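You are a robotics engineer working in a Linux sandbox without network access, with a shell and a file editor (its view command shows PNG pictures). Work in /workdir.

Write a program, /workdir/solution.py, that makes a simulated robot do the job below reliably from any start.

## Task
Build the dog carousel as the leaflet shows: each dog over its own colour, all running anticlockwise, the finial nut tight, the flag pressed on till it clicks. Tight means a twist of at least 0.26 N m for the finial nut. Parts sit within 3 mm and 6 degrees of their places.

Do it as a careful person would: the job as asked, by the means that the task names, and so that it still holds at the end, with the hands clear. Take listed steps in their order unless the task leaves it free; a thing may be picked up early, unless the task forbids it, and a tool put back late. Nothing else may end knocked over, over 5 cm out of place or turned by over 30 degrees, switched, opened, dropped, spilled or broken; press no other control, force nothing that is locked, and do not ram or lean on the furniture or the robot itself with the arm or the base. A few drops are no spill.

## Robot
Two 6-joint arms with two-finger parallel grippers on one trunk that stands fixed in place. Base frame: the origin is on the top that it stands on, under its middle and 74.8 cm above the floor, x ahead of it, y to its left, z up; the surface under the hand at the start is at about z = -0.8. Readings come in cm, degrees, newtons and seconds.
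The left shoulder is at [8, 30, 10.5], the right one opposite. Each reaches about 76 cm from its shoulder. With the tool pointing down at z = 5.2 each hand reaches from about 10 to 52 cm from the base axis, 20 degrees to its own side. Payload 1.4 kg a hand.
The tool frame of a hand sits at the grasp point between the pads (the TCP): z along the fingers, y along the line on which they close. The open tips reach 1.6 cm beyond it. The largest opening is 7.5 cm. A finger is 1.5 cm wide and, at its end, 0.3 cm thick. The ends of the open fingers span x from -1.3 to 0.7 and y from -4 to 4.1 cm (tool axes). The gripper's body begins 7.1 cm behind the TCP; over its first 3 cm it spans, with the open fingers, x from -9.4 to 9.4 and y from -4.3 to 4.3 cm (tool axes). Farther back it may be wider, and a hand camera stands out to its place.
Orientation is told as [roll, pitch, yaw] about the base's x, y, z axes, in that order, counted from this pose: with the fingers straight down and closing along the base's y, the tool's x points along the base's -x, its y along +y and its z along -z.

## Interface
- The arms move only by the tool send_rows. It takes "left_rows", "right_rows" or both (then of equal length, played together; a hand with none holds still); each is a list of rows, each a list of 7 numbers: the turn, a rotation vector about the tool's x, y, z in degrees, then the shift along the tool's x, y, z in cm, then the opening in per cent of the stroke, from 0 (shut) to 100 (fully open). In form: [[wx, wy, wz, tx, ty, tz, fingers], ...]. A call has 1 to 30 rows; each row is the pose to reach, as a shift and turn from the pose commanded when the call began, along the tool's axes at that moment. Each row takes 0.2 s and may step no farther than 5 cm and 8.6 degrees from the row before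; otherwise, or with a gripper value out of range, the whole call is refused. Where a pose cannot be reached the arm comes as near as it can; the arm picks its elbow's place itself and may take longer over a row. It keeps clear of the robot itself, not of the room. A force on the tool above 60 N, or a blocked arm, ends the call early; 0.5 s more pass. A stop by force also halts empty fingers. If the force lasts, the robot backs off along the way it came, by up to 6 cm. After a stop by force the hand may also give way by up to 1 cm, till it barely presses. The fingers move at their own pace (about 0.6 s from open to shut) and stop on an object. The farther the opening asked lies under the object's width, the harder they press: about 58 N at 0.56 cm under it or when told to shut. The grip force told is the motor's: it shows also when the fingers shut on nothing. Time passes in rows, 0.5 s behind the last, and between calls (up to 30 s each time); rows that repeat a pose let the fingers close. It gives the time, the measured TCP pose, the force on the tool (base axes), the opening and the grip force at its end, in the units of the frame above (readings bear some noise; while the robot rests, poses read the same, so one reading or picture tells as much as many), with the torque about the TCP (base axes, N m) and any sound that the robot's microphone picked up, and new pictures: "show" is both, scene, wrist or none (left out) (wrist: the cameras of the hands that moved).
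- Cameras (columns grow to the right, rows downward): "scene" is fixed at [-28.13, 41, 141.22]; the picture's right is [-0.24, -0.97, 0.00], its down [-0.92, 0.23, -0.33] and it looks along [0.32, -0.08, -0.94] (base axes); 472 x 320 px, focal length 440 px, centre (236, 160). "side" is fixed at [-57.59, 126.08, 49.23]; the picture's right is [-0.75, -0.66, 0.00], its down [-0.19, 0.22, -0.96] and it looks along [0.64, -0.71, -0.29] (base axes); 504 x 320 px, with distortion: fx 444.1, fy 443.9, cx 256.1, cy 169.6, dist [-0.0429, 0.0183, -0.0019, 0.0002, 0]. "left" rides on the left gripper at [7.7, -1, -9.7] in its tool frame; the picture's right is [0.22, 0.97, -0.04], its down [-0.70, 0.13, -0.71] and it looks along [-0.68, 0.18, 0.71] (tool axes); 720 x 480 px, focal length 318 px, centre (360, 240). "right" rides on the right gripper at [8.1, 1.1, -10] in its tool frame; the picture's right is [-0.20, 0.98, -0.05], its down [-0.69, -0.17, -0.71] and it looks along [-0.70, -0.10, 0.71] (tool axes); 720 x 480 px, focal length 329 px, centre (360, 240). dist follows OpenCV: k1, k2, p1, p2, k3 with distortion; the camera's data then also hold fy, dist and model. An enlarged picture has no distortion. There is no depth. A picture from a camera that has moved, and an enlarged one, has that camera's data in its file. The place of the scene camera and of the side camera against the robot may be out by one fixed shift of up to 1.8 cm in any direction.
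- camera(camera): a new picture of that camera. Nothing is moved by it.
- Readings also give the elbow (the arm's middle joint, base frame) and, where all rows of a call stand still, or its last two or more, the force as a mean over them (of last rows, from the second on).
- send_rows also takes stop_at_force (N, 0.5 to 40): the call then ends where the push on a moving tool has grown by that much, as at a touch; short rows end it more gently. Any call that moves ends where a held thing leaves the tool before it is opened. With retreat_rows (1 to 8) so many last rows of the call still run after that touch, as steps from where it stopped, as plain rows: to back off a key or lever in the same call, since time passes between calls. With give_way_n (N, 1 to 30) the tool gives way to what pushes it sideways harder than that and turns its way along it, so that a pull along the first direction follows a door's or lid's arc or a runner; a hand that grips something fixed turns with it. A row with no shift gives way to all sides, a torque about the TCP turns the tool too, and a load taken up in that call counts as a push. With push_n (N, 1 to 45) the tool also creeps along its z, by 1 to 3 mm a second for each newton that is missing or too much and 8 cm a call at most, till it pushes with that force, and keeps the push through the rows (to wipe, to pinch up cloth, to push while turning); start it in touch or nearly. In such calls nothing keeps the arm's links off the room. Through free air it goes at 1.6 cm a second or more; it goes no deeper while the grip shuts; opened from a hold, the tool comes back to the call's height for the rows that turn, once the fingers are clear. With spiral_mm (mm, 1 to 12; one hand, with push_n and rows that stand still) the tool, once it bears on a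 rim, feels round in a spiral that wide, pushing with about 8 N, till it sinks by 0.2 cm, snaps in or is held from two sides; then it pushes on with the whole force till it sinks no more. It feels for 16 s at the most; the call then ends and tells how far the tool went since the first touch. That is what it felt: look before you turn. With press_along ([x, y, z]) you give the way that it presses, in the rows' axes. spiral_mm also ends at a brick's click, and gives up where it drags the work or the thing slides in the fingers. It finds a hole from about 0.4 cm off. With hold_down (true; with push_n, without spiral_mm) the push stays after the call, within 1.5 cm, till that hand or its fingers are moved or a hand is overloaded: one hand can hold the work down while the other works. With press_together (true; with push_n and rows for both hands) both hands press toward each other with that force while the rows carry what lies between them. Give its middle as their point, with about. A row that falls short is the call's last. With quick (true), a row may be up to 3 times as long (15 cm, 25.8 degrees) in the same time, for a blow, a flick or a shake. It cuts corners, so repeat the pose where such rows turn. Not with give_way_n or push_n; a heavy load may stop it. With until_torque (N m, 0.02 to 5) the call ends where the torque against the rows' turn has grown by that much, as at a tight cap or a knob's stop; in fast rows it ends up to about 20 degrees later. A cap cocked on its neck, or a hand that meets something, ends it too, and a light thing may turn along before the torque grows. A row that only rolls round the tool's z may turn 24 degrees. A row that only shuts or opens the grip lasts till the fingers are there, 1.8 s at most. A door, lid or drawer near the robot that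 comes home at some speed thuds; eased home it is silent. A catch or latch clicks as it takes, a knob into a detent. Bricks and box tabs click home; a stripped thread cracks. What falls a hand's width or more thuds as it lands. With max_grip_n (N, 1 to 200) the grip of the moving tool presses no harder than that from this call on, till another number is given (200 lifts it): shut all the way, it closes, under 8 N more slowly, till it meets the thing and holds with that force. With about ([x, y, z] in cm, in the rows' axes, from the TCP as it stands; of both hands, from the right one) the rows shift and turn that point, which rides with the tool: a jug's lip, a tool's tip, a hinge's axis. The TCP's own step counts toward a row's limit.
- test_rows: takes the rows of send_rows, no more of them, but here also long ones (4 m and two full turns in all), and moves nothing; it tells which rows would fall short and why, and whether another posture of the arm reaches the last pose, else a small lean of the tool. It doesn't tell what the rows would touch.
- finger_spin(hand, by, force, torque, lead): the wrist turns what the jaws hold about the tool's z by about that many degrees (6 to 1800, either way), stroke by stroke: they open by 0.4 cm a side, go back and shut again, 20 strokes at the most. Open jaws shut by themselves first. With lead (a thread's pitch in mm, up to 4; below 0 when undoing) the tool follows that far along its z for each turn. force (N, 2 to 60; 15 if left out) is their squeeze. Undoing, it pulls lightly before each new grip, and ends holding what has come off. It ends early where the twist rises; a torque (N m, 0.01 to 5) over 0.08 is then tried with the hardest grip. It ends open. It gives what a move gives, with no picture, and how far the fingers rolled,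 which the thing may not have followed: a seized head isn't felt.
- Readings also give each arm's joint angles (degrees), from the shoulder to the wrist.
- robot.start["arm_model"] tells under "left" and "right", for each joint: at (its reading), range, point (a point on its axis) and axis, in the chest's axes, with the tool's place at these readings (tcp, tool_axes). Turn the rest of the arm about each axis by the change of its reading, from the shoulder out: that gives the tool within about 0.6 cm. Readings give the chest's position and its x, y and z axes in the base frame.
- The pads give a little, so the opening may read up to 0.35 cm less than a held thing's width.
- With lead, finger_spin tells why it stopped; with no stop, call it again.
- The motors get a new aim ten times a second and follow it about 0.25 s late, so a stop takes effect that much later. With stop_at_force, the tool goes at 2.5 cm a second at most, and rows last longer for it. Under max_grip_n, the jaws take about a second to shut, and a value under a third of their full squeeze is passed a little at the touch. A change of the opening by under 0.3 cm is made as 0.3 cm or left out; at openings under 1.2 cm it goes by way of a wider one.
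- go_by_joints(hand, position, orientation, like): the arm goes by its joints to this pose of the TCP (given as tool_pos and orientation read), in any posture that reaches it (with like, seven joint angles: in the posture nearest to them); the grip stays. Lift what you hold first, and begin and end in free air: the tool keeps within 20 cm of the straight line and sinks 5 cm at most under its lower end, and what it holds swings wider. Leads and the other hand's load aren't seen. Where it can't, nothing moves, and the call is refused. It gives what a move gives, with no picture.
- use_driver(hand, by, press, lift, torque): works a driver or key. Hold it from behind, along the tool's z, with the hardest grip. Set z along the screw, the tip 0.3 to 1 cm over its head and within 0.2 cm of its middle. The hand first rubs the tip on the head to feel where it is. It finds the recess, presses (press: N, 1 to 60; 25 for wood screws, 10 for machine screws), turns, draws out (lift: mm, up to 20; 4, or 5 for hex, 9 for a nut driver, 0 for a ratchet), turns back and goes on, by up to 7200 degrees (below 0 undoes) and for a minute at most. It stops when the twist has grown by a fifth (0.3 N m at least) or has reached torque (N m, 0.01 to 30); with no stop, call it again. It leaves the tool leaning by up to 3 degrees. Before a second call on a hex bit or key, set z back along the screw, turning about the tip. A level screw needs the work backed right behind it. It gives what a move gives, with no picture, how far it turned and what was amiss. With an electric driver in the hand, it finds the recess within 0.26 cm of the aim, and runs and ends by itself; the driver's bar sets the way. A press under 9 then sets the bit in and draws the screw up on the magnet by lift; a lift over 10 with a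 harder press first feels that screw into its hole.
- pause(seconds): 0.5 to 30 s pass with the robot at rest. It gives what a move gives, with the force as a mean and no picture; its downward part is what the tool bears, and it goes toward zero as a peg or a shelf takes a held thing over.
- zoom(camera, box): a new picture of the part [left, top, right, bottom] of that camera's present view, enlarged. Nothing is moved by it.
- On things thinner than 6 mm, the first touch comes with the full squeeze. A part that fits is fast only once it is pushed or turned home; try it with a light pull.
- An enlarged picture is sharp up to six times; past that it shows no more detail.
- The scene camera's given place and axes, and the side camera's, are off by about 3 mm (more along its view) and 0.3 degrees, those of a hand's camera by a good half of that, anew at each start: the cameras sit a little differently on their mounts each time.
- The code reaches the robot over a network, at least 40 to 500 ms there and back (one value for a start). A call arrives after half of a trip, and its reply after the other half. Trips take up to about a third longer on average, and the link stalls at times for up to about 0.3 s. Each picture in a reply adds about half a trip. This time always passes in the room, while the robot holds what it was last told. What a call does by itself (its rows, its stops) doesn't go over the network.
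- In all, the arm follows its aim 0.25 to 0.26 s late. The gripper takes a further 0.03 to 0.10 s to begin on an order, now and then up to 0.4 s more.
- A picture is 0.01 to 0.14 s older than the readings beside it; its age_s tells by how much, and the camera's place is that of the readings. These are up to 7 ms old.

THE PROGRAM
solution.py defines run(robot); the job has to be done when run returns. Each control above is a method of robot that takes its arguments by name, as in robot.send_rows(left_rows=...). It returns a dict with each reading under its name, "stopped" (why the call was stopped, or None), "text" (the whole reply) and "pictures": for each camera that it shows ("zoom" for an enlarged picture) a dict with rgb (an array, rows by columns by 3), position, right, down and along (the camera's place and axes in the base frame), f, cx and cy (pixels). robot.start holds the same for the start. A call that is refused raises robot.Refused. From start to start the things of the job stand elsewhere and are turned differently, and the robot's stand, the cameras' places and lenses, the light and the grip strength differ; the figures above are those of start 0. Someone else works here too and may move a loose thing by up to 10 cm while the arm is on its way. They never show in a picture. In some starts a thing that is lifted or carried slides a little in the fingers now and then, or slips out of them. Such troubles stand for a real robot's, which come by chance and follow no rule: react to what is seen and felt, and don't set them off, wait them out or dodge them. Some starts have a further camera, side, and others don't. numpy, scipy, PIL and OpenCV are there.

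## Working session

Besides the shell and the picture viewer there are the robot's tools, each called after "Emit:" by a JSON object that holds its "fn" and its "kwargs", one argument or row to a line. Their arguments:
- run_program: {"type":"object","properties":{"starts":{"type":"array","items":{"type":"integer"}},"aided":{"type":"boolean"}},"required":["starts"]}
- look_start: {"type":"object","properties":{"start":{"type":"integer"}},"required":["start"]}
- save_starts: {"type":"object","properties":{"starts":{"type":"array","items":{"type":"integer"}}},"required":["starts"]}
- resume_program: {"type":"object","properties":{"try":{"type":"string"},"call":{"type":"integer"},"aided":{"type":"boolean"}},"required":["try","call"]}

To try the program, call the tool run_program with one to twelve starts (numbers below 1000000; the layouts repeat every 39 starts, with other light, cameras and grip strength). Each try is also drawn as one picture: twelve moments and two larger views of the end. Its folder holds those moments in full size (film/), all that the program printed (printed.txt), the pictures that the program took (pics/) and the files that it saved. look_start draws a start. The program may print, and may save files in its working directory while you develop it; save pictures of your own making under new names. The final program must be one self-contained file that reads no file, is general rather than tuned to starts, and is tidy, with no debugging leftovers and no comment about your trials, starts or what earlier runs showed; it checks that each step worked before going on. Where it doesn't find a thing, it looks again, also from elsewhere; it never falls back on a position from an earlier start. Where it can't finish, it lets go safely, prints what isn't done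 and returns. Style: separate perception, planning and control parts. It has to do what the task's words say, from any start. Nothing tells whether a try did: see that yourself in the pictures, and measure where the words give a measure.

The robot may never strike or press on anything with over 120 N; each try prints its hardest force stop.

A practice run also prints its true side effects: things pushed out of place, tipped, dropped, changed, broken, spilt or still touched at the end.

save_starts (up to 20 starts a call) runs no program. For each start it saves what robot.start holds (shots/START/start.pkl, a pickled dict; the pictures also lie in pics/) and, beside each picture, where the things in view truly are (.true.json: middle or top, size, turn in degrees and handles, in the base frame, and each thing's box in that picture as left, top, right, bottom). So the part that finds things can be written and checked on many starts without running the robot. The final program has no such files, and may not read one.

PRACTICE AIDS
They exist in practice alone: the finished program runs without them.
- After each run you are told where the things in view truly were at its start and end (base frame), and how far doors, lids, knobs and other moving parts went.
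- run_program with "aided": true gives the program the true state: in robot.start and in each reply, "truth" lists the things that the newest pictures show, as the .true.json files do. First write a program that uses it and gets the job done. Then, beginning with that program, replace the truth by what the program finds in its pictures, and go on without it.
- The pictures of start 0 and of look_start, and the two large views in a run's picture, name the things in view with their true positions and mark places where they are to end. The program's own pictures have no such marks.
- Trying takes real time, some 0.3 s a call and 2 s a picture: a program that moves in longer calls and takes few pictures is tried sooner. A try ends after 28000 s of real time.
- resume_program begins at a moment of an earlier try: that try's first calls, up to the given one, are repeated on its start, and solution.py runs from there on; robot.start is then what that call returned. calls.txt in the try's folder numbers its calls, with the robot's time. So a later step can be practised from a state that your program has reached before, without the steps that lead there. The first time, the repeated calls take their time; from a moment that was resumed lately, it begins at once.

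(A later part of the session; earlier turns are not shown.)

```bash
cd /workdir; ls -R runs/003_start2 | head -80; cat runs/003_start2/calls.txt; cat > dev/cat.py <<'E'
import sys,cv2,numpy as np
out,n=sys.argv[1],int(sys.argv[2])
ims=[cv2.imread(f) for f in sys.argv[3:]]
h=max(i.shape[0] for i in ims);w=max(i.shape[1] for i in ims)
o=[]
for f,i in zip(sys.argv[3:],ims):
    c=np.zeros((h,w,3),np.uint8);c[:i.shape[0],:i.shape[1]]=i
    cv2.putText(c,f.split('/')[-1][:-4],(4,14),0,0.5,(0,255,255),1);o.append(c)
while len(o)%n:o.append(o[0]*0)
m=np.vstack([np.hstack(o[j:j+n]) for j in range(0,len(o),n)])
s=min(1,1900/m.shape[1],1500/m.shape[0])
if s<1:m=cv2.resize(m,None,fx=s,fy=s,interpolation=cv2.INTER_AREA)
cv2.imwrite(out,m)
E
python3 dev/cat.py v/a.png 4 runs/003_start2/pics/*zoom*.png
```

```text
runs/003_start2:
calls.txt
film
film.png
pics
printed.txt
solution.py

runs/003_start2/film:
00_0s.png
01_0s.png
02_0s.png
03_0s.png
04_0s.png
05_0s.png
06_1s.png
07_1s.png
08_1s.png
09_1s.png
10_1s.png
11_1s.png

runs/003_start2/pics:
000_left.json
000_left.png
000_right.json
000_right.png
000_scene.json
000_scene.png
000_side.json
000_side.png
001_zoom.json
001_zoom.png
002_zoom.json
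002_zoom.png
003_zoom.json
003_zoom.png
004_zoom.json
004_zoom.png
005_zoom.json
005_zoom.png
006_zoom.json
006_zoom.png
007_zoom.json
007_zoom.png
008_zoom.json
008_zoom.png
009_zoom.json
009_zoom.png
010_zoom.json
010_zoom.png
1 0.1 s zoom
2 0.2 s zoom
3 0.3 s zoom
4 0.5 s zoom
5 0.6 s zoom
6 0.7 s zoom
7 0.8 s zoom
8 0.9 s zoom
9 1.0 s zoom
10 1.1 s zoom
```

View /workdir/v/a.png

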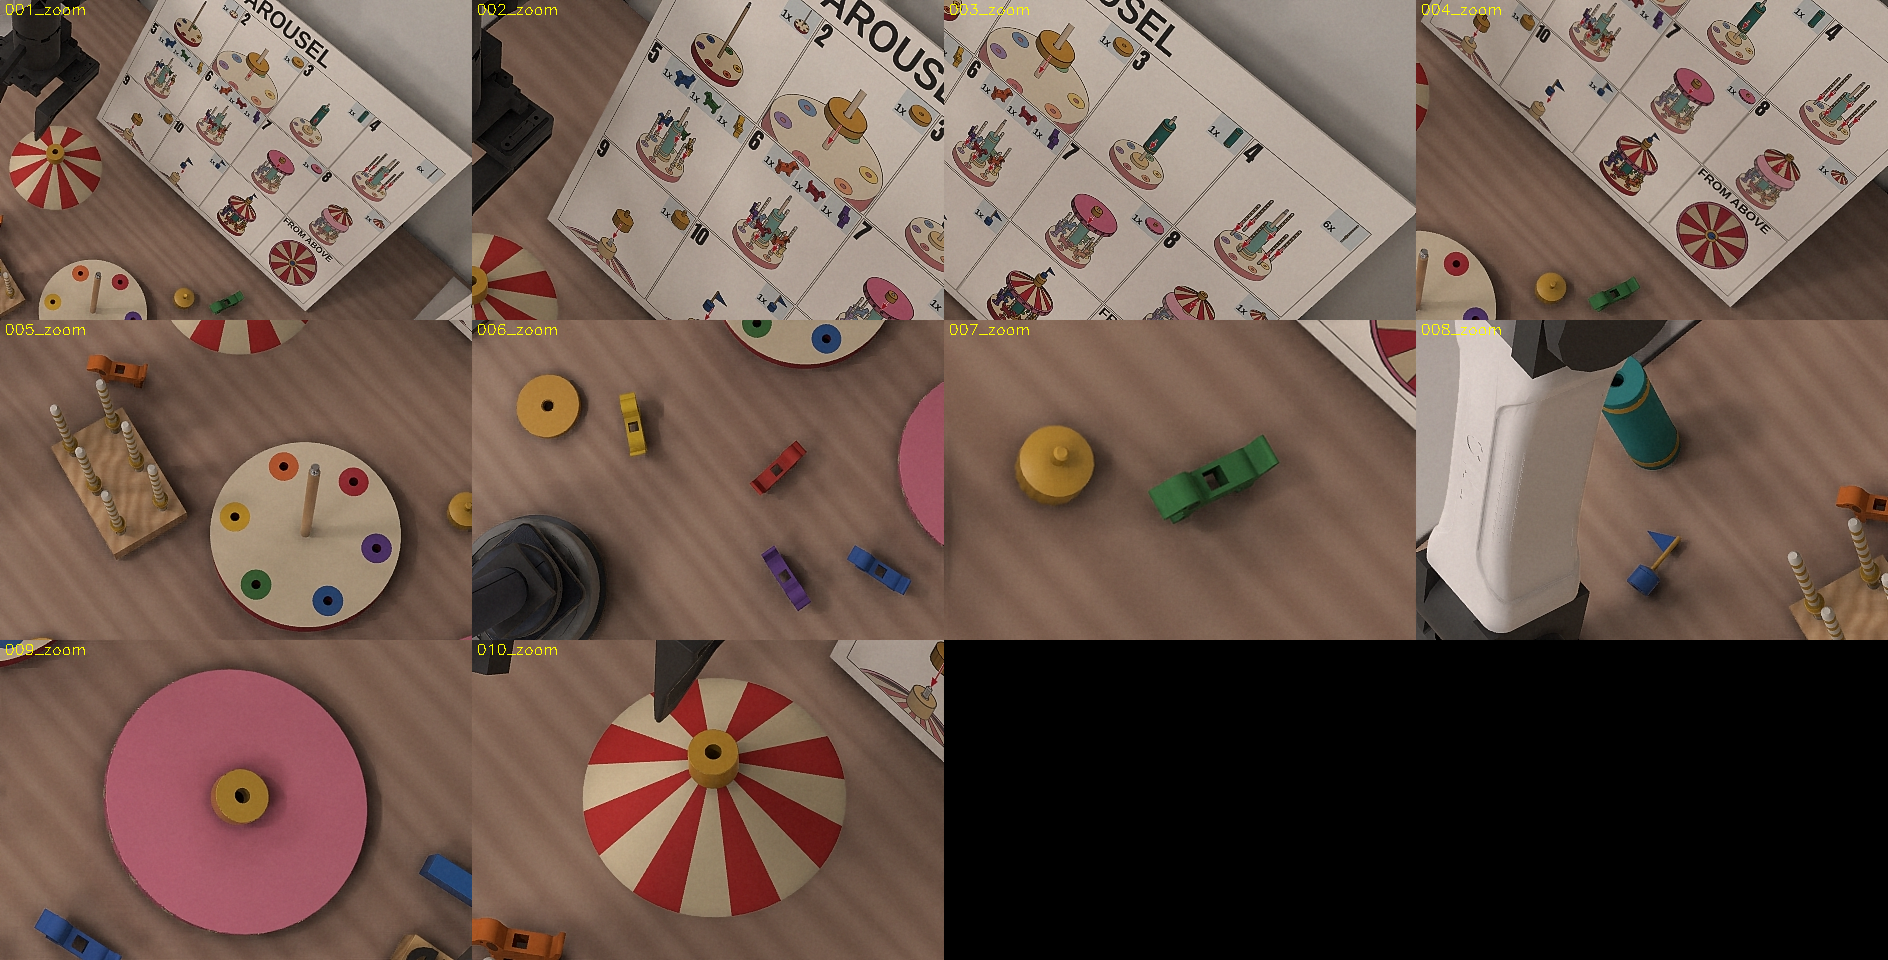

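```bash
cd /workdir; cat > solution.py <<'E'
import pickle
def run(robot):
    out=[]
    for y in range(0,200,53):
      for x in range(250,472,78):
        r=robot.zoom(camera='scene',box=[min(x,472-78.67),y,min(x+78.67,472),y+53.33])
        out.append(r['pictures']['zoom'])
    pickle.dump(out,open('leaf.pkl','wb'))
    print(robot.start['truth'])
    print(r['truth'])
E
python3 dev/cat.py v/a.png 2 runs/004_start2/pics/*.png
```

```text
(no output)
```

Emit:
{"fn": "run_program", "kwargs": {
  "starts": [2],
  "aided": true
}}

```text
start 2: the program ran to its end; ended at 1 s after 12 calls; force stops 0; side effects: none; picture: runs/005_start2/film.png
truly, at the start (base frame, cm): carousel deck middle [31.5, 4.7, 8.7], turned 96.0 degrees; column foot middle [9.4, 10.2, -0.4], turned 53.0 degrees; carousel column middle [21.4, 38.2, 3.9], turned -102.0 degrees; carousel ceiling middle [32.6, -16.2, 0.7], turned -75.0 degrees; striped carousel roof middle [42.6, 25.2, 1.6], turned -79.0 degrees; carousel pole middle [22.1, 21.7, 5.5], turned 140.0 degrees; red card dog middle [19.7, -5.4, 0.6], turned 1.0 degrees; carousel pole middle [21.5, 18.0, 5.5], turned -18.0 degrees; orange card dog middle [29.2, 24.9, 0.6], turned 129.0 degrees; carousel pole middle [20.8, 14.3, 5.5], turned -163.0 degrees; yellow card dog middle [13.5, 4.4, 0.6], turned 61.0 degrees; carousel pole middle [25.8, 21.1, 5.5], turned -177.0 degrees; green card dog middle [46.1, -6.5, 0.6], turned 165.0 degrees; carousel pole middle [25.2, 17.4, 5.5], turned -66.0 degrees; blue card dog middle [20.4, -16.0, 0.6], turned 107.0 degrees; carousel pole middle [24.5, 13.7, 5.5], turned 118.0 degrees
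truly, at the end (base frame, cm): carousel deck middle [31.5, 4.7, 8.7], turned 96.0 degrees; column foot middle [9.4, 10.2, -0.4], turned 53.0 degrees; carousel column middle [21.4, 38.2, 3.9], turned -102.0 degrees; carousel ceiling middle [32.6, -16.2, 0.7], turned -75.0 degrees; striped carousel roof middle [42.6, 25.2, 1.6], turned -79.0 degrees; carousel pole middle [22.1, 21.7, 5.5], turned 140.0 degrees; red card dog middle [19.7, -5.4, 0.6], turned 1.0 degrees; carousel pole middle [21.5, 18.0, 5.5], turned -18.0 degrees; orange card dog middle [29.2, 24.9, 0.6], turned 129.0 degrees; carousel pole middle [20.8, 14.3, 5.5], turned -163.0 degrees; yellow card dog middle [13.5, 4.4, 0.6], turned 61.0 degrees; carousel pole middle [25.8, 21.1, 5.5], turned -177.0 degrees; green card dog middle [46.1, -6.5, 0.6], turned 165.0 degrees; carousel pole middle [25.2, 17.4, 5.5], turned -66.0 degrees; blue card dog middle [20.4, -16.0, 0.6], turned 107.0 degrees; carousel pole middle [24.5, 13.7, 5.5], turned 118.0 degrees
2, 1.2, 11.7], 'yaw': -66.0, 'tilt': 0, 'foot_top_z': [-0.4, 11.3]}, {'name': 'blue card dog', 'centre': [20.4, -16.0, 0.6], 'size': [4.8, 1.2, 3.0], 'yaw': 107.0, 'tilt': 0, 'foot_top_z': [-0.9, 2.1]}, {'name': 'carousel pole', 'centre': [24.5, 13.7, 5.5], 'size': [1.2, 1.2, 11.7], 'yaw': 118.0, 'tilt': 0, 'foot_top_z': [-0.4, 11.3]}]
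[{'name': 'carousel deck', 'centre': [31.5, 4.7, 8.7], 'size': [14.8, 14.8, 19.1], 'yaw': 96.0, 'tilt': 0, 'foot_top_z': [-0.9, 18.2]}, {'name': 'column foot', 'centre': [9.4, 10.2, -0.4], 'size': [4.9, 4.9, 1.0], 'yaw': 53.0, 'tilt': 0, 'foot_top_z': [-0.9, 0.1]}, {'name': 'carousel column', 'centre': [21.4, 38.2, 3.9], 'size': [3.4, 3.4, 9.5], 'yaw': -102.0, 'tilt': 0, 'foot_top_z': [-0.9, 8.6]}, {'name': 'carousel ceiling', 'centre': [32.6, -16.2, 0.7], 'size': [14.9, 14.9, 3.2], 'yaw': -75.0, 'tilt': 0, 'foot_top_z': [-0.9, 2.3]}, {'name': 'striped carousel roof', 'centre': [42.6, 25.2, 1.6], 'size': [13.8, 13.8, 4.9], 'yaw': -79.0, 'tilt': 0, 'foot_top_z': [-0.9, 4.0]}, {'name': 'carousel pole', 'centre': [22.1, 21.7, 5.5], 'size': [1.2, 1.2, 11.7], 'yaw': 140.0, 'tilt': 0, 'foot_top_z': [-0.4, 11.3]}, {'name': 'red card dog', 'centre': [19.7, -5.4, 0.6], 'size': [4.8, 1.2, 3.0], 'yaw': 1.0, 'tilt': 0, 'foot_top_z': [-0.9, 2.1]}, {'name': 'carousel pole', 'centre': [21.5, 18.0, 5.5], 'size': [1.2, 1.2, 11.7], 'yaw': -18.0, 'tilt': 0, 'foot_top_z': [-0.4, 11.3]}, {'name': 'orange card dog', 'centre': [29.2, 24.9, 0.6], 'size': [4.8, 1.2, 3.0], 'yaw': 129.0, 'tilt': 0, 'foot_top_z': [-0.9, 2.1]}, {'name': 'carousel pole', 'centre': [20.8, 14.3, 5.5], 'size': [1.2, 1.2, 11.7], 'yaw': -163.0, 'tilt': 0, 'foot_top_z': [-0.4, 11.3]}, {'name': 'yellow card dog', 'centre': [13.5, 4.4, 0.6], 'size': [4.8, 1.2, 3.0], 'yaw': 61.0, 'tilt': 0, 'foot_top_z': [-0.9, 2.1]}, {'name': 'carousel pole', 'centre': [25.8, 21.1, 5.5], 'size': [1.2, 1.2, 11.7], 'yaw': -177.0, 'tilt': 0, 'foot_top_z': [-0.4, 11.3]}, {'name': 'green card dog', 'centre': [46.1, -6.5, 0.6], 'size': [4.8, 1.2, 3.0], 'yaw': 165.0, 'tilt': 0, 'foot_top_z': [-0.9, 2.1]}, {'name': 'carousel pole', 'centre': [25.2,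 17.4, 5.5], 'size': [1.2, 1.2, 11.7], 'yaw': -66.0, 'tilt': 0, 'foot_top_z': [-0.4, 11.3]}, {'name': 'blue card dog', 'centre': [20.4, -16.0, 0.6], 'size': [4.8, 1.2, 3.0], 'yaw': 107.0, 'tilt': 0, 'foot_top_z': [-0.9, 2.1]}, {'name': 'carousel pole', 'centre': [24.5, 13.7, 5.5], 'size': [1.2, 1.2, 11.7], 'yaw': 118.0, 'tilt': 0, 'foot_top_z': [-0.4, 11.3]}]
```

View /workdir/v/a.png

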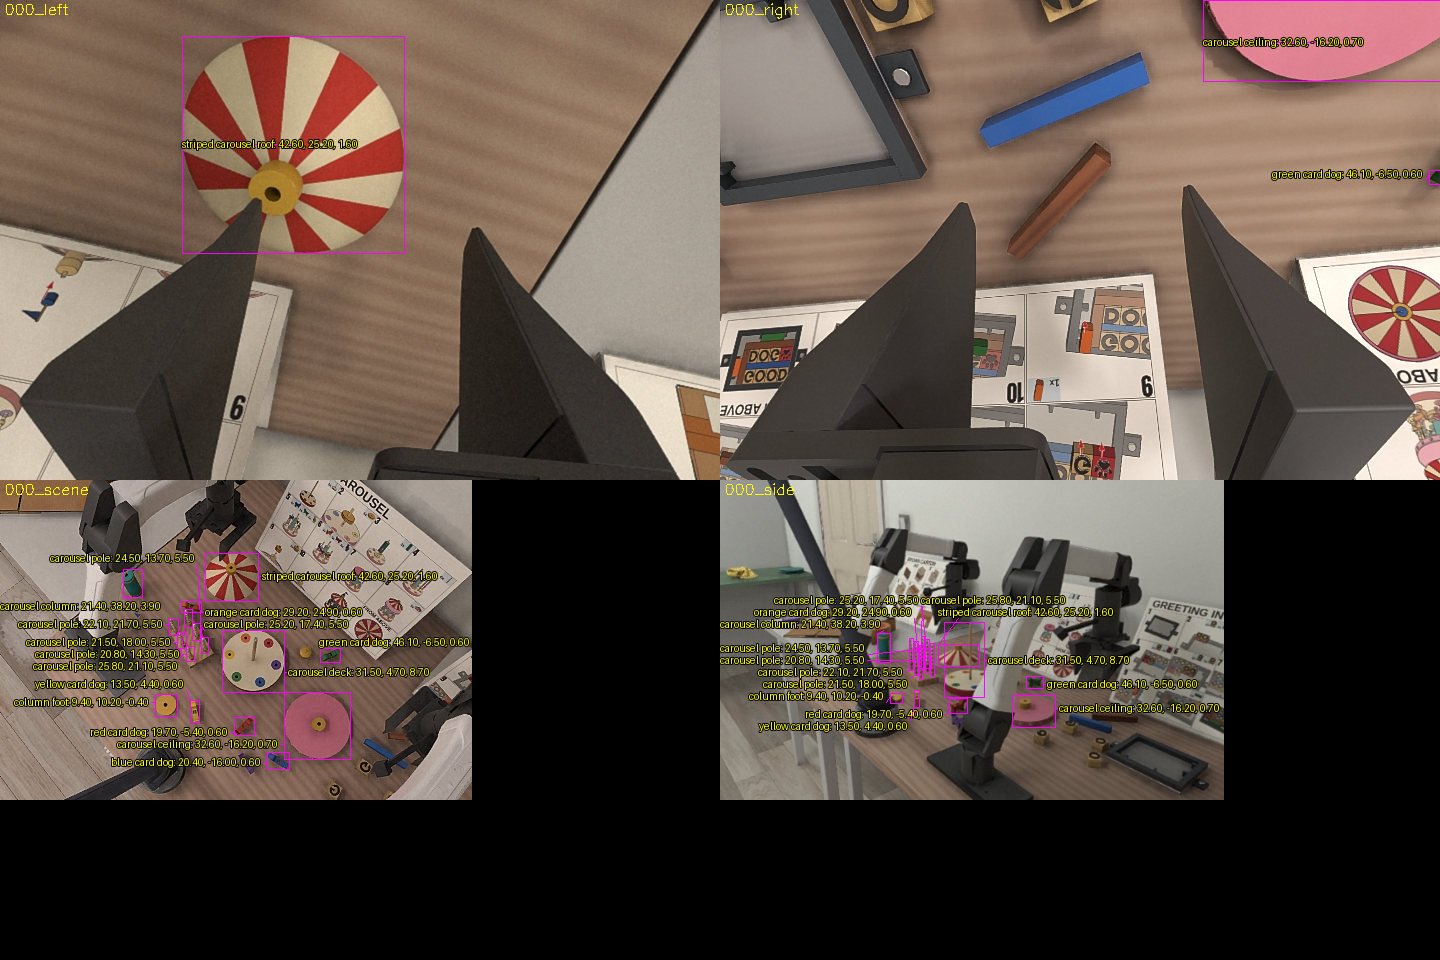

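```bash
cd /workdir; ls runs/005_start2; cat > dev/leaf.py <<'E'
import pickle,cv2,numpy as np
o=pickle.load(open('runs/005_start2/leaf.pkl','rb'))
big=np.zeros((320*6+400,472*6+400,3),np.uint8)
for p in o:
    x=int(round(236*6-p['cx']));y=int(round(160*6-p['cy']))
    print(p['f'],x,y)
    x=max(x,0);y=max(y,0)
    big[y:y+320,x:x+472]=p['rgb'][...,::-1]
src=np.float32([[290,-28],[472,87],[383,183],[256,68]])*6
H=cv2.getPerspectiveTransform(src,np.float32([[0,0],[1800,0],[1800,1400],[0,1400]]))
cv2.imwrite('v/a.png',cv2.warpPerspective(big,H,(1800,1400),flags=cv2.INTER_CUBIC))
E
python3 dev/leaf.py
```

```text
calls.txt
film
film.png
leaf.pkl
pics
printed.txt
solution.py
2428.3 1500 0
2428.3 1968 0
2428.3 2359 0
2428.3 1500 318
2428.3 1968 318
2428.3 2359 318
2428.3 1500 636
2428.3 1968 636
2428.3 2359 636
2428.3 1500 954
2428.3 1968 954
2428.3 2359 954
```

View /workdir/v/a.png

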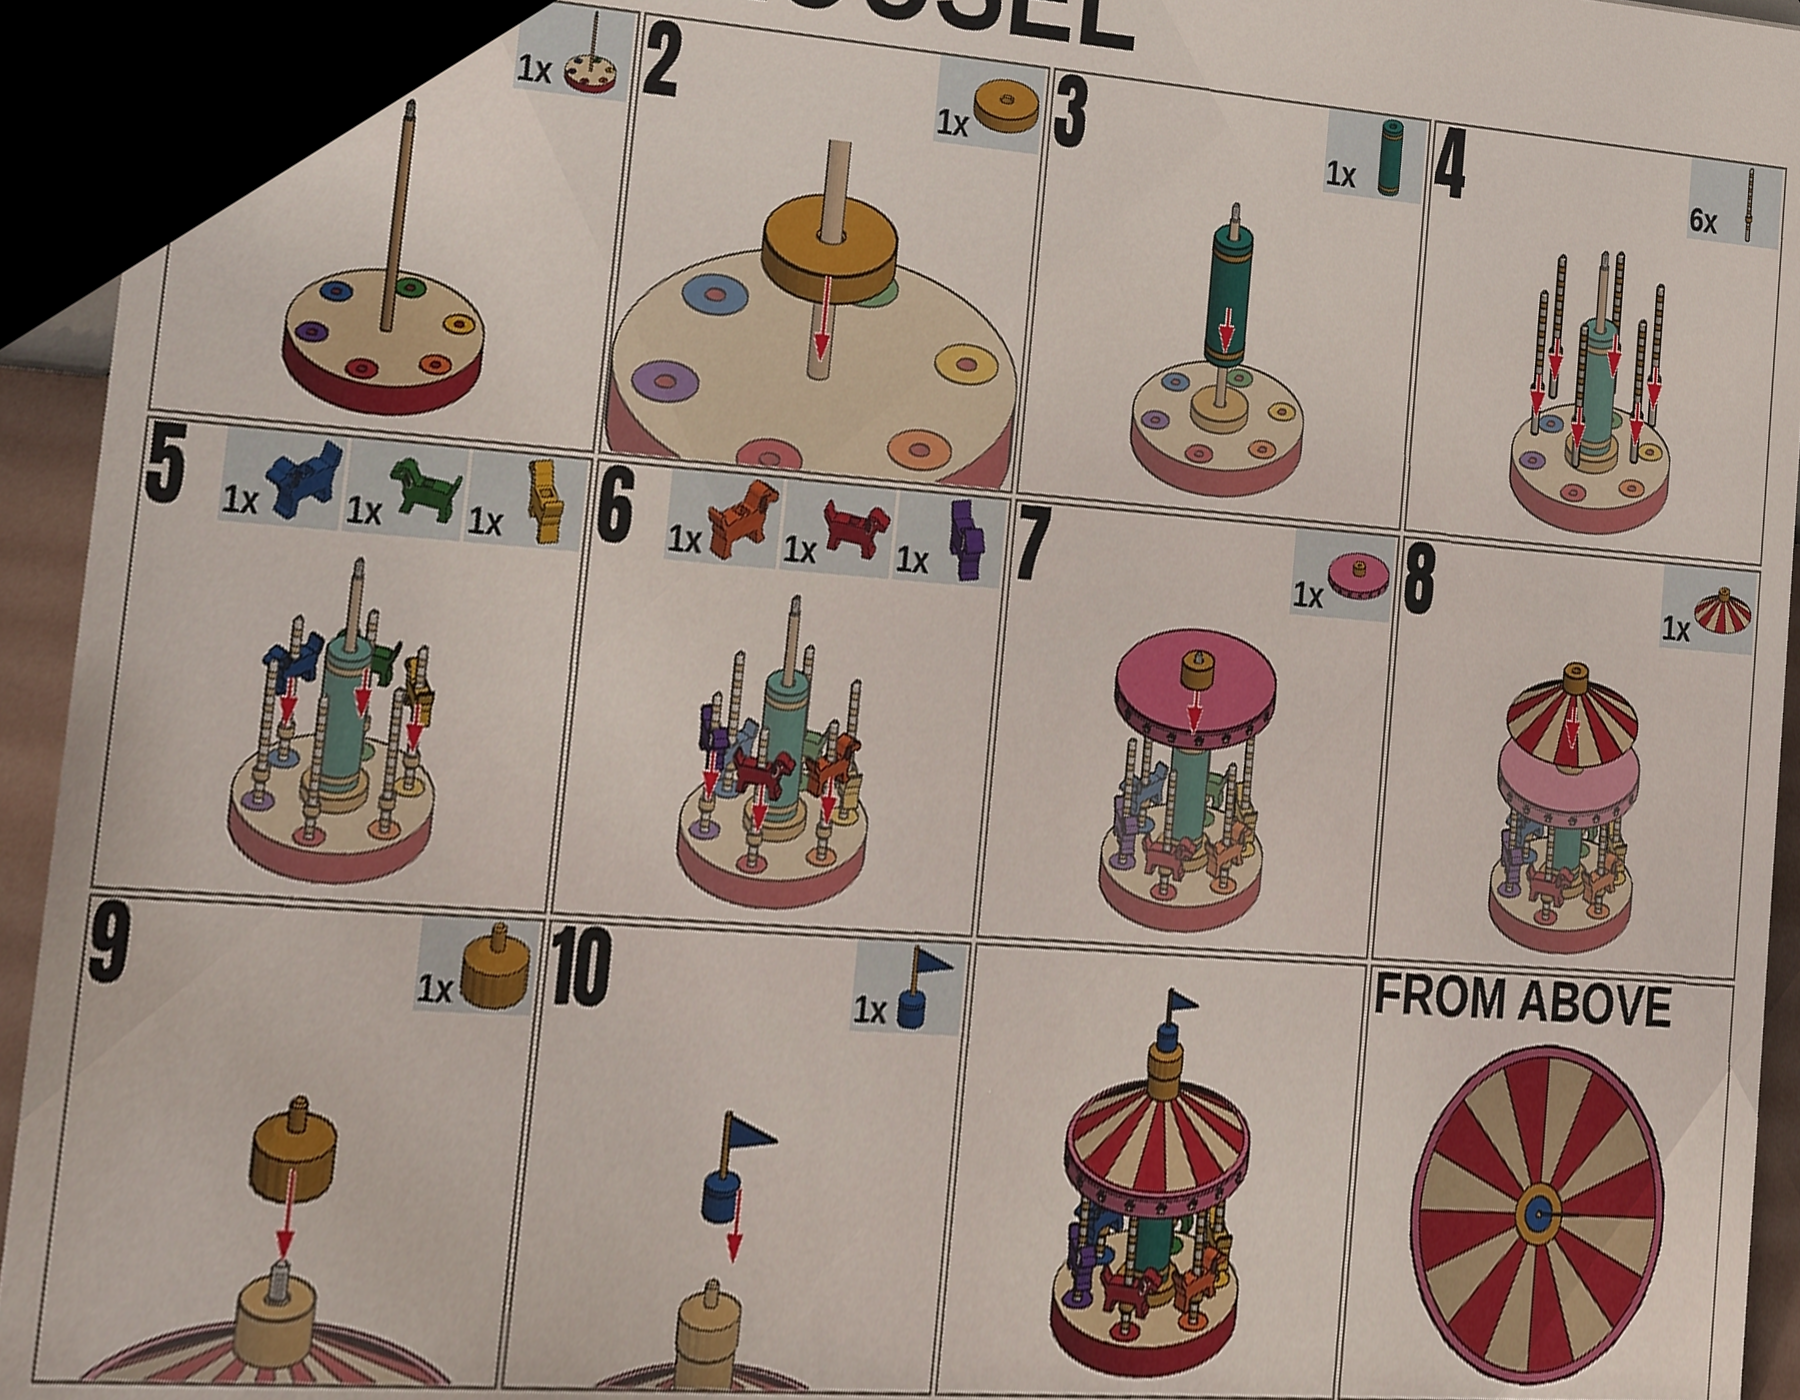

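```bash
cd /workdir; cat > dev/lay.py <<'E'
import pickle,json,numpy as np,os
ss=[i for i in range(40) if os.path.exists(f'shots/{i}/start.pkl')]
for i in ss:
    t=json.load(open(f'shots/{i}/pics/000_scene.true.json'))['things']
    d=t[0]
    def dist(c): return np.hypot(c[0]-6,c[1]-30),np.hypot(c[0]-6,c[1]+30)
    s=f"{i:2d} n{len(t)} deck {d['centre'][:2]} D{d['size'][0]} z{d['foot_top_z']} L/R {dist(d['centre'])[0]:.0f}/{dist(d['centre'])[1]:.0f} |"
    poles=[x['centre'] for x in t if 'pole' in x['name']]
    for x in t[1:]:
        if 'pole' in x['name']: continue
        n=x['name'].replace('carousel ','').replace('striped ','').replace('column foot','foot')[:3]
        s+=f" {n} {dist(x['centre'])[0]:.0f}/{dist(x['centre'])[1]:.0f}"+(f"T{x['tilt']}" if x['tilt'] else '')
    if poles:
        p=np.mean(poles,0); s+=f" rack {dist(p)[0]:.0f}/{dist(p)[1]:.0f}"
    print(s)
E
python3 dev/lay.py
```

```text
 0 n16 deck [39.6, 40.5] D14.4 z[-0.8, 17.8] L/R 35/78 | foo 17/52 col 20/80 cei 38/58 roo 47/100 red 11/63 ora 15/75 yel 18/70 gre 24/53 blu 28/66 rack 33/90
 1 n16 deck [32.3, 48.5] D14.2 z[-0.2, 18.1] L/R 32/83 | foo 35/95 col 49/106 cei 50/103 roo 32/65 red 14/64 ora 22/82 yel 18/73 gre 17/45 blu 24/83 rack 37/96
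 2 n16 deck [31.5, 4.7] D14.8 z[-0.9, 18.2] L/R 36/43 | foo 20/40 col 17/70 cei 53/30 roo 37/66 red 38/28 ora 24/60 yel 27/35 gre 54/46 blu 48/20 rack 21/51
 3 n16 deck [40.9, 51.7] D14.6 z[-0.4, 18.4] L/R 41/89 | foo 28/85 col 31/91 cei 63/113 roo 43/72 red 22/77 ora 23/61 yel 48/87 gre 34/73 blu 28/67 rack 51/105
 4 n16 deck [40.1, -4.0] D14.6 z[-0.8, 17.9] L/R 48/43 | foo 53/24 col 40/31 cei 44/61 roo 65/38 red 52/32 ora 21/43 yel 60/18 gre 29/33 blu 41/22 rack 31/58
 5 n16 deck [32.9, 3.6] D14.3 z[-0.7, 17.7] L/R 38/43 | foo 14/46 col 27/54 cei 40/63 roo 54/37 red 59/28 ora 42/19 yel 25/45 gre 49/44 blu 31/36 pur 39/25 fin 32/30 fla 28/62T90 rack 22/58
 6 n16 deck [31.4, 7.9] D15.0 z[-0.8, 18.4] L/R 34/46 | foo 20/41 col 19/46 cei 33/67 roo 55/37 red 31/32 ora 51/48 yel 45/28 gre 26/55 blu 40/21 rack 18/61
 7 n16 deck [26.1, 10.0] D14.8 z[-1.0, 18.1] L/R 28/45 | foo 34/28 col 26/73 cei 42/69 roo 57/40 red 13/53 ora 47/23 yel 50/49 gre 47/30 blu 48/16 rack 30/64
 8 n16 deck [41.3, 21.1] D14.4 z[-0.7, 17.9] L/R 36/62 | foo 21/62 col 16/70 cei 47/50 roo 40/81 red 47/21 ora 22/49 yel 32/47 gre 40/32 blu 41/38 rack 24/71
 9 n16 deck [34.0, 29.5] D13.9 z[-0.9, 17.0] L/R 28/66 | foo 29/78 col 44/97 cei 43/88 roo 45/53 red 12/54 ora 15/68 yel 30/43 gre 30/34 blu 36/44 rack 27/82
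10 n16 deck [32.4, 7.0] D14.0 z[-0.8, 17.2] L/R 35/45 | foo 31/36 col 17/62 cei 39/69 roo 59/41 red 53/24 ora 44/35 yel 39/25 gre 35/26 blu 47/31 rack 29/59
11 n16 deck [30.2, 6.2] D14.0 z[-0.3, 17.7] L/R 34/44 | foo 45/33 col 42/51 cei 34/67 roo 58/42 red 46/25 ora 20/55 yel 37/29 gre 43/57 blu 55/21 rack 19/44
12 n16 deck [37.8, 0.2] D13.9 z[0.0, 17.8] L/R 44/44 | foo 21/60 col 29/68 cei 62/42 roo 41/65 red 56/23 ora 54/28 yel 26/52 gre 49/56 blu 36/24 rack 21/48
13 n16 deck [37.5, 47.5] D15.1 z[-0.6, 18.8] L/R 36/84 | foo 22/61 col 53/112 cei 50/104 roo 38/71 red 15/58 ora 16/52 yel 49/92 gre 34/94 blu 44/85 rack 36/93
14 n16 deck [33.6, 2.9] D14.6 z[-0.7, 18.0] L/R 39/43 | foo 44/19 col 32/72 cei 61/41 roo 38/68 red 48/26 ora 28/56 yel 56/23 gre 49/59 blu 30/38 rack 17/58
15 n16 deck [38.3, -3.5] D14.4 z[-0.5, 18.0] L/R 47/42 | foo 15/45 col 46/27 cei 40/60 roo 62/37 red 22/41 ora 59/21 yel 34/47 gre 50/20 blu 55/16 rack 24/45
16 n16 deck [41.2, 20.8] D14.4 z[-0.6, 17.8] L/R 36/62 | foo 39/83 col 31/73 cei 49/85 roo 48/47 red 39/39 ora 21/63 yel 15/71 gre 48/72 blu 33/47 rack 23/72
17 n16 deck [33.7, 14.7] D13.9 z[-0.4, 17.6] L/R 32/53 | foo 44/55 col 16/72 cei 41/81 roo 51/41 red 16/52 ora 46/30 yel 36/36 gre 37/28 blu 20/41 rack 19/66
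18 n16 deck [33.8, 38.4] D14.7 z[-0.1, 18.9] L/R 29/74 | foo 55/104 col 22/82 cei 53/95 roo 43/56 red 35/49 ora 48/76 yel 40/70 gre 27/49 blu 17/60 rack 36/88
19 n16 deck [40.0, 18.4] D14.4 z[-0.7, 17.8] L/R 36/59 | foo 22/41 col 23/69 cei 60/91 roo 45/39 red 48/80 ora 15/52 yel 28/48 gre 21/62 blu 23/37 rack 41/80
20 n16 deck [41.1, 22.2] D14.7 z[-0.5, 18.5] L/R 36/63 | foo 22/79 col 37/74 cei 42/86 roo 47/51 red 36/32 ora 30/46 yel 15/51 gre 48/76 blu 27/43 rack 19/69
21 n16 deck [35.1, 49.5] D15.0 z[-0.3, 19.0] L/R 35/85 | foo 28/87 col 39/97 cei 59/113 roo 35/68 red 21/75 ora 23/55 yel 45/88 gre 38/93 blu 14/54 rack 45/102
22 n16 deck [33.6, 10.3] D14.8 z[0.0, 19.0] L/R 34/49 | foo 21/41 col 20/71 cei 31/66 roo 53/41 red 49/24 ora 41/19 yel 57/28 gre 40/29 blu 45/59 rack 14/53
24 n16 deck [36.5, 5.0] D14.7 z[-0.5, 18.4] L/R 39/46 | foo 46/61 col 14/53 cei 33/68 roo 57/34 red 36/33 ora 40/20 yel 33/27 gre 23/43 blu 28/47 rack 19/56
25 n16 deck [28.8, 53.6] D14.2 z[-0.1, 18.1] L/R 33/87 | foo 38/98 col 35/95 cei 50/105 roo 30/70 red 16/75 ora 21/78 yel 41/85 gre 20/80 blu 16/66 rack 36/95
26 n16 deck [35.3, -2.1] D14.1 z[-0.5, 17.6] L/R 43/40 | foo 42/25 col 17/63 cei 32/58 roo 58/38 red 28/39 ora 38/23 yel 26/36 gre 52/16 blu 56/19 rack 16/46
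27 n16 deck [39.4, 4.7] D14.7 z[-1.0, 17.9] L/R 42/48 | foo 36/29 col 26/47 cei 35/61 roo 57/38 red 53/14 ora 41/35 yel 62/12 gre 41/24 blu 17/58 rack 14/48
28 n16 deck [34.4, 40.0] D14.1 z[-0.7, 17.5] L/R 30/76 | foo 28/88 col 40/79 cei 44/94 roo 35/65 red 17/47 ora 20/48 yel 18/65 gre 19/71 blu 24/41 rack 36/91
29 n16 deck [46.6, 19.5] D13.9 z[-0.6, 17.2] L/R 42/64 | foo 12/67 col 22/80 cei 44/79 roo 48/47 red 29/69 ora 15/45 yel 21/71 gre 32/49 blu 36/26 rack 32/78
30 n16 deck [39.1, 21.8] D14.6 z[0.0, 18.7] L/R 34/61 | foo 11/56 col 24/57 cei 49/46 roo 50/85 red 34/44 ora 30/33 yel 50/62 gre 26/48 blu 18/60 rack 28/76
31 n16 deck [35.8, -0.1] D14.0 z[-0.3, 17.7] L/R 42/42 | foo 18/43 col 23/54 cei 43/63 roo 58/34 red 58/9 ora 44/21 yel 28/37 gre 38/29 blu 50/24 rack 31/51
32 n16 deck [35.5, 24.6] D13.9 z[-0.3, 17.6] L/R 30/62 | foo 14/50 col 44/70 cei 44/52 roo 41/82 red 44/64 ora 28/43 yel 37/30 gre 18/66 blu 29/50 rack 25/74
33 n16 deck [34.3, 20.6] D13.9 z[-0.6, 17.4] L/R 30/58 | foo 16/66 col 15/72 cei 33/76 roo 46/51 red 30/43 ora 14/47 yel 41/73 gre 22/38 blu 33/32 rack 23/76
34 n16 deck [36.7, 35.5] D14.6 z[-0.7, 18.1] L/R 31/72 | foo 45/83 col 62/110 cei 42/90 roo 42/62 red 51/56 ora 19/60 yel 30/46 gre 43/75 blu 20/49 rack 16/74
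35 n16 deck [39.6, 21.4] D14.9 z[-0.6, 18.5] L/R 35/61 | foo 19/62 col 17/74 cei 41/82 roo 49/48 red 36/46 ora 46/64 yel 26/40 gre 17/69 blu 16/53 rack 27/77
36 n16 deck [33.0, 48.9] D14.6 z[-0.8, 18.0] L/R 33/83 | foo 13/49 col 54/112 cei 52/104 roo 34/72 red 44/101 ora 30/89 yel 18/77 gre 19/59 blu 41/84 rack 42/101
37 n16 deck [37.2, -2.3] D15.1 z[-0.9, 18.5] L/R 45/42 | foo 36/33 col 33/67 cei 50/68 roo 59/32 red 44/24 ora 55/10 yel 53/20 gre 36/58 blu 60/43 rack 26/54
38 n16 deck [35.7, 13.9] D13.9 z[-0.3, 17.5] L/R 34/53 | foo 19/69 col 27/79 cei 50/43 roo 31/70 red 38/62 ora 34/37 yel 48/25 gre 41/30 blu 13/53 rack 10/65
39 n16 deck [39.6, 40.5] D14.4 z[-0.8, 17.8] L/R 35/78 | foo 17/52 col 20/80 cei 38/58 roo 47/100 red 11/63 ora 15/75 yel 18/70 gre 24/53 blu 28/66 rack 33/90
```

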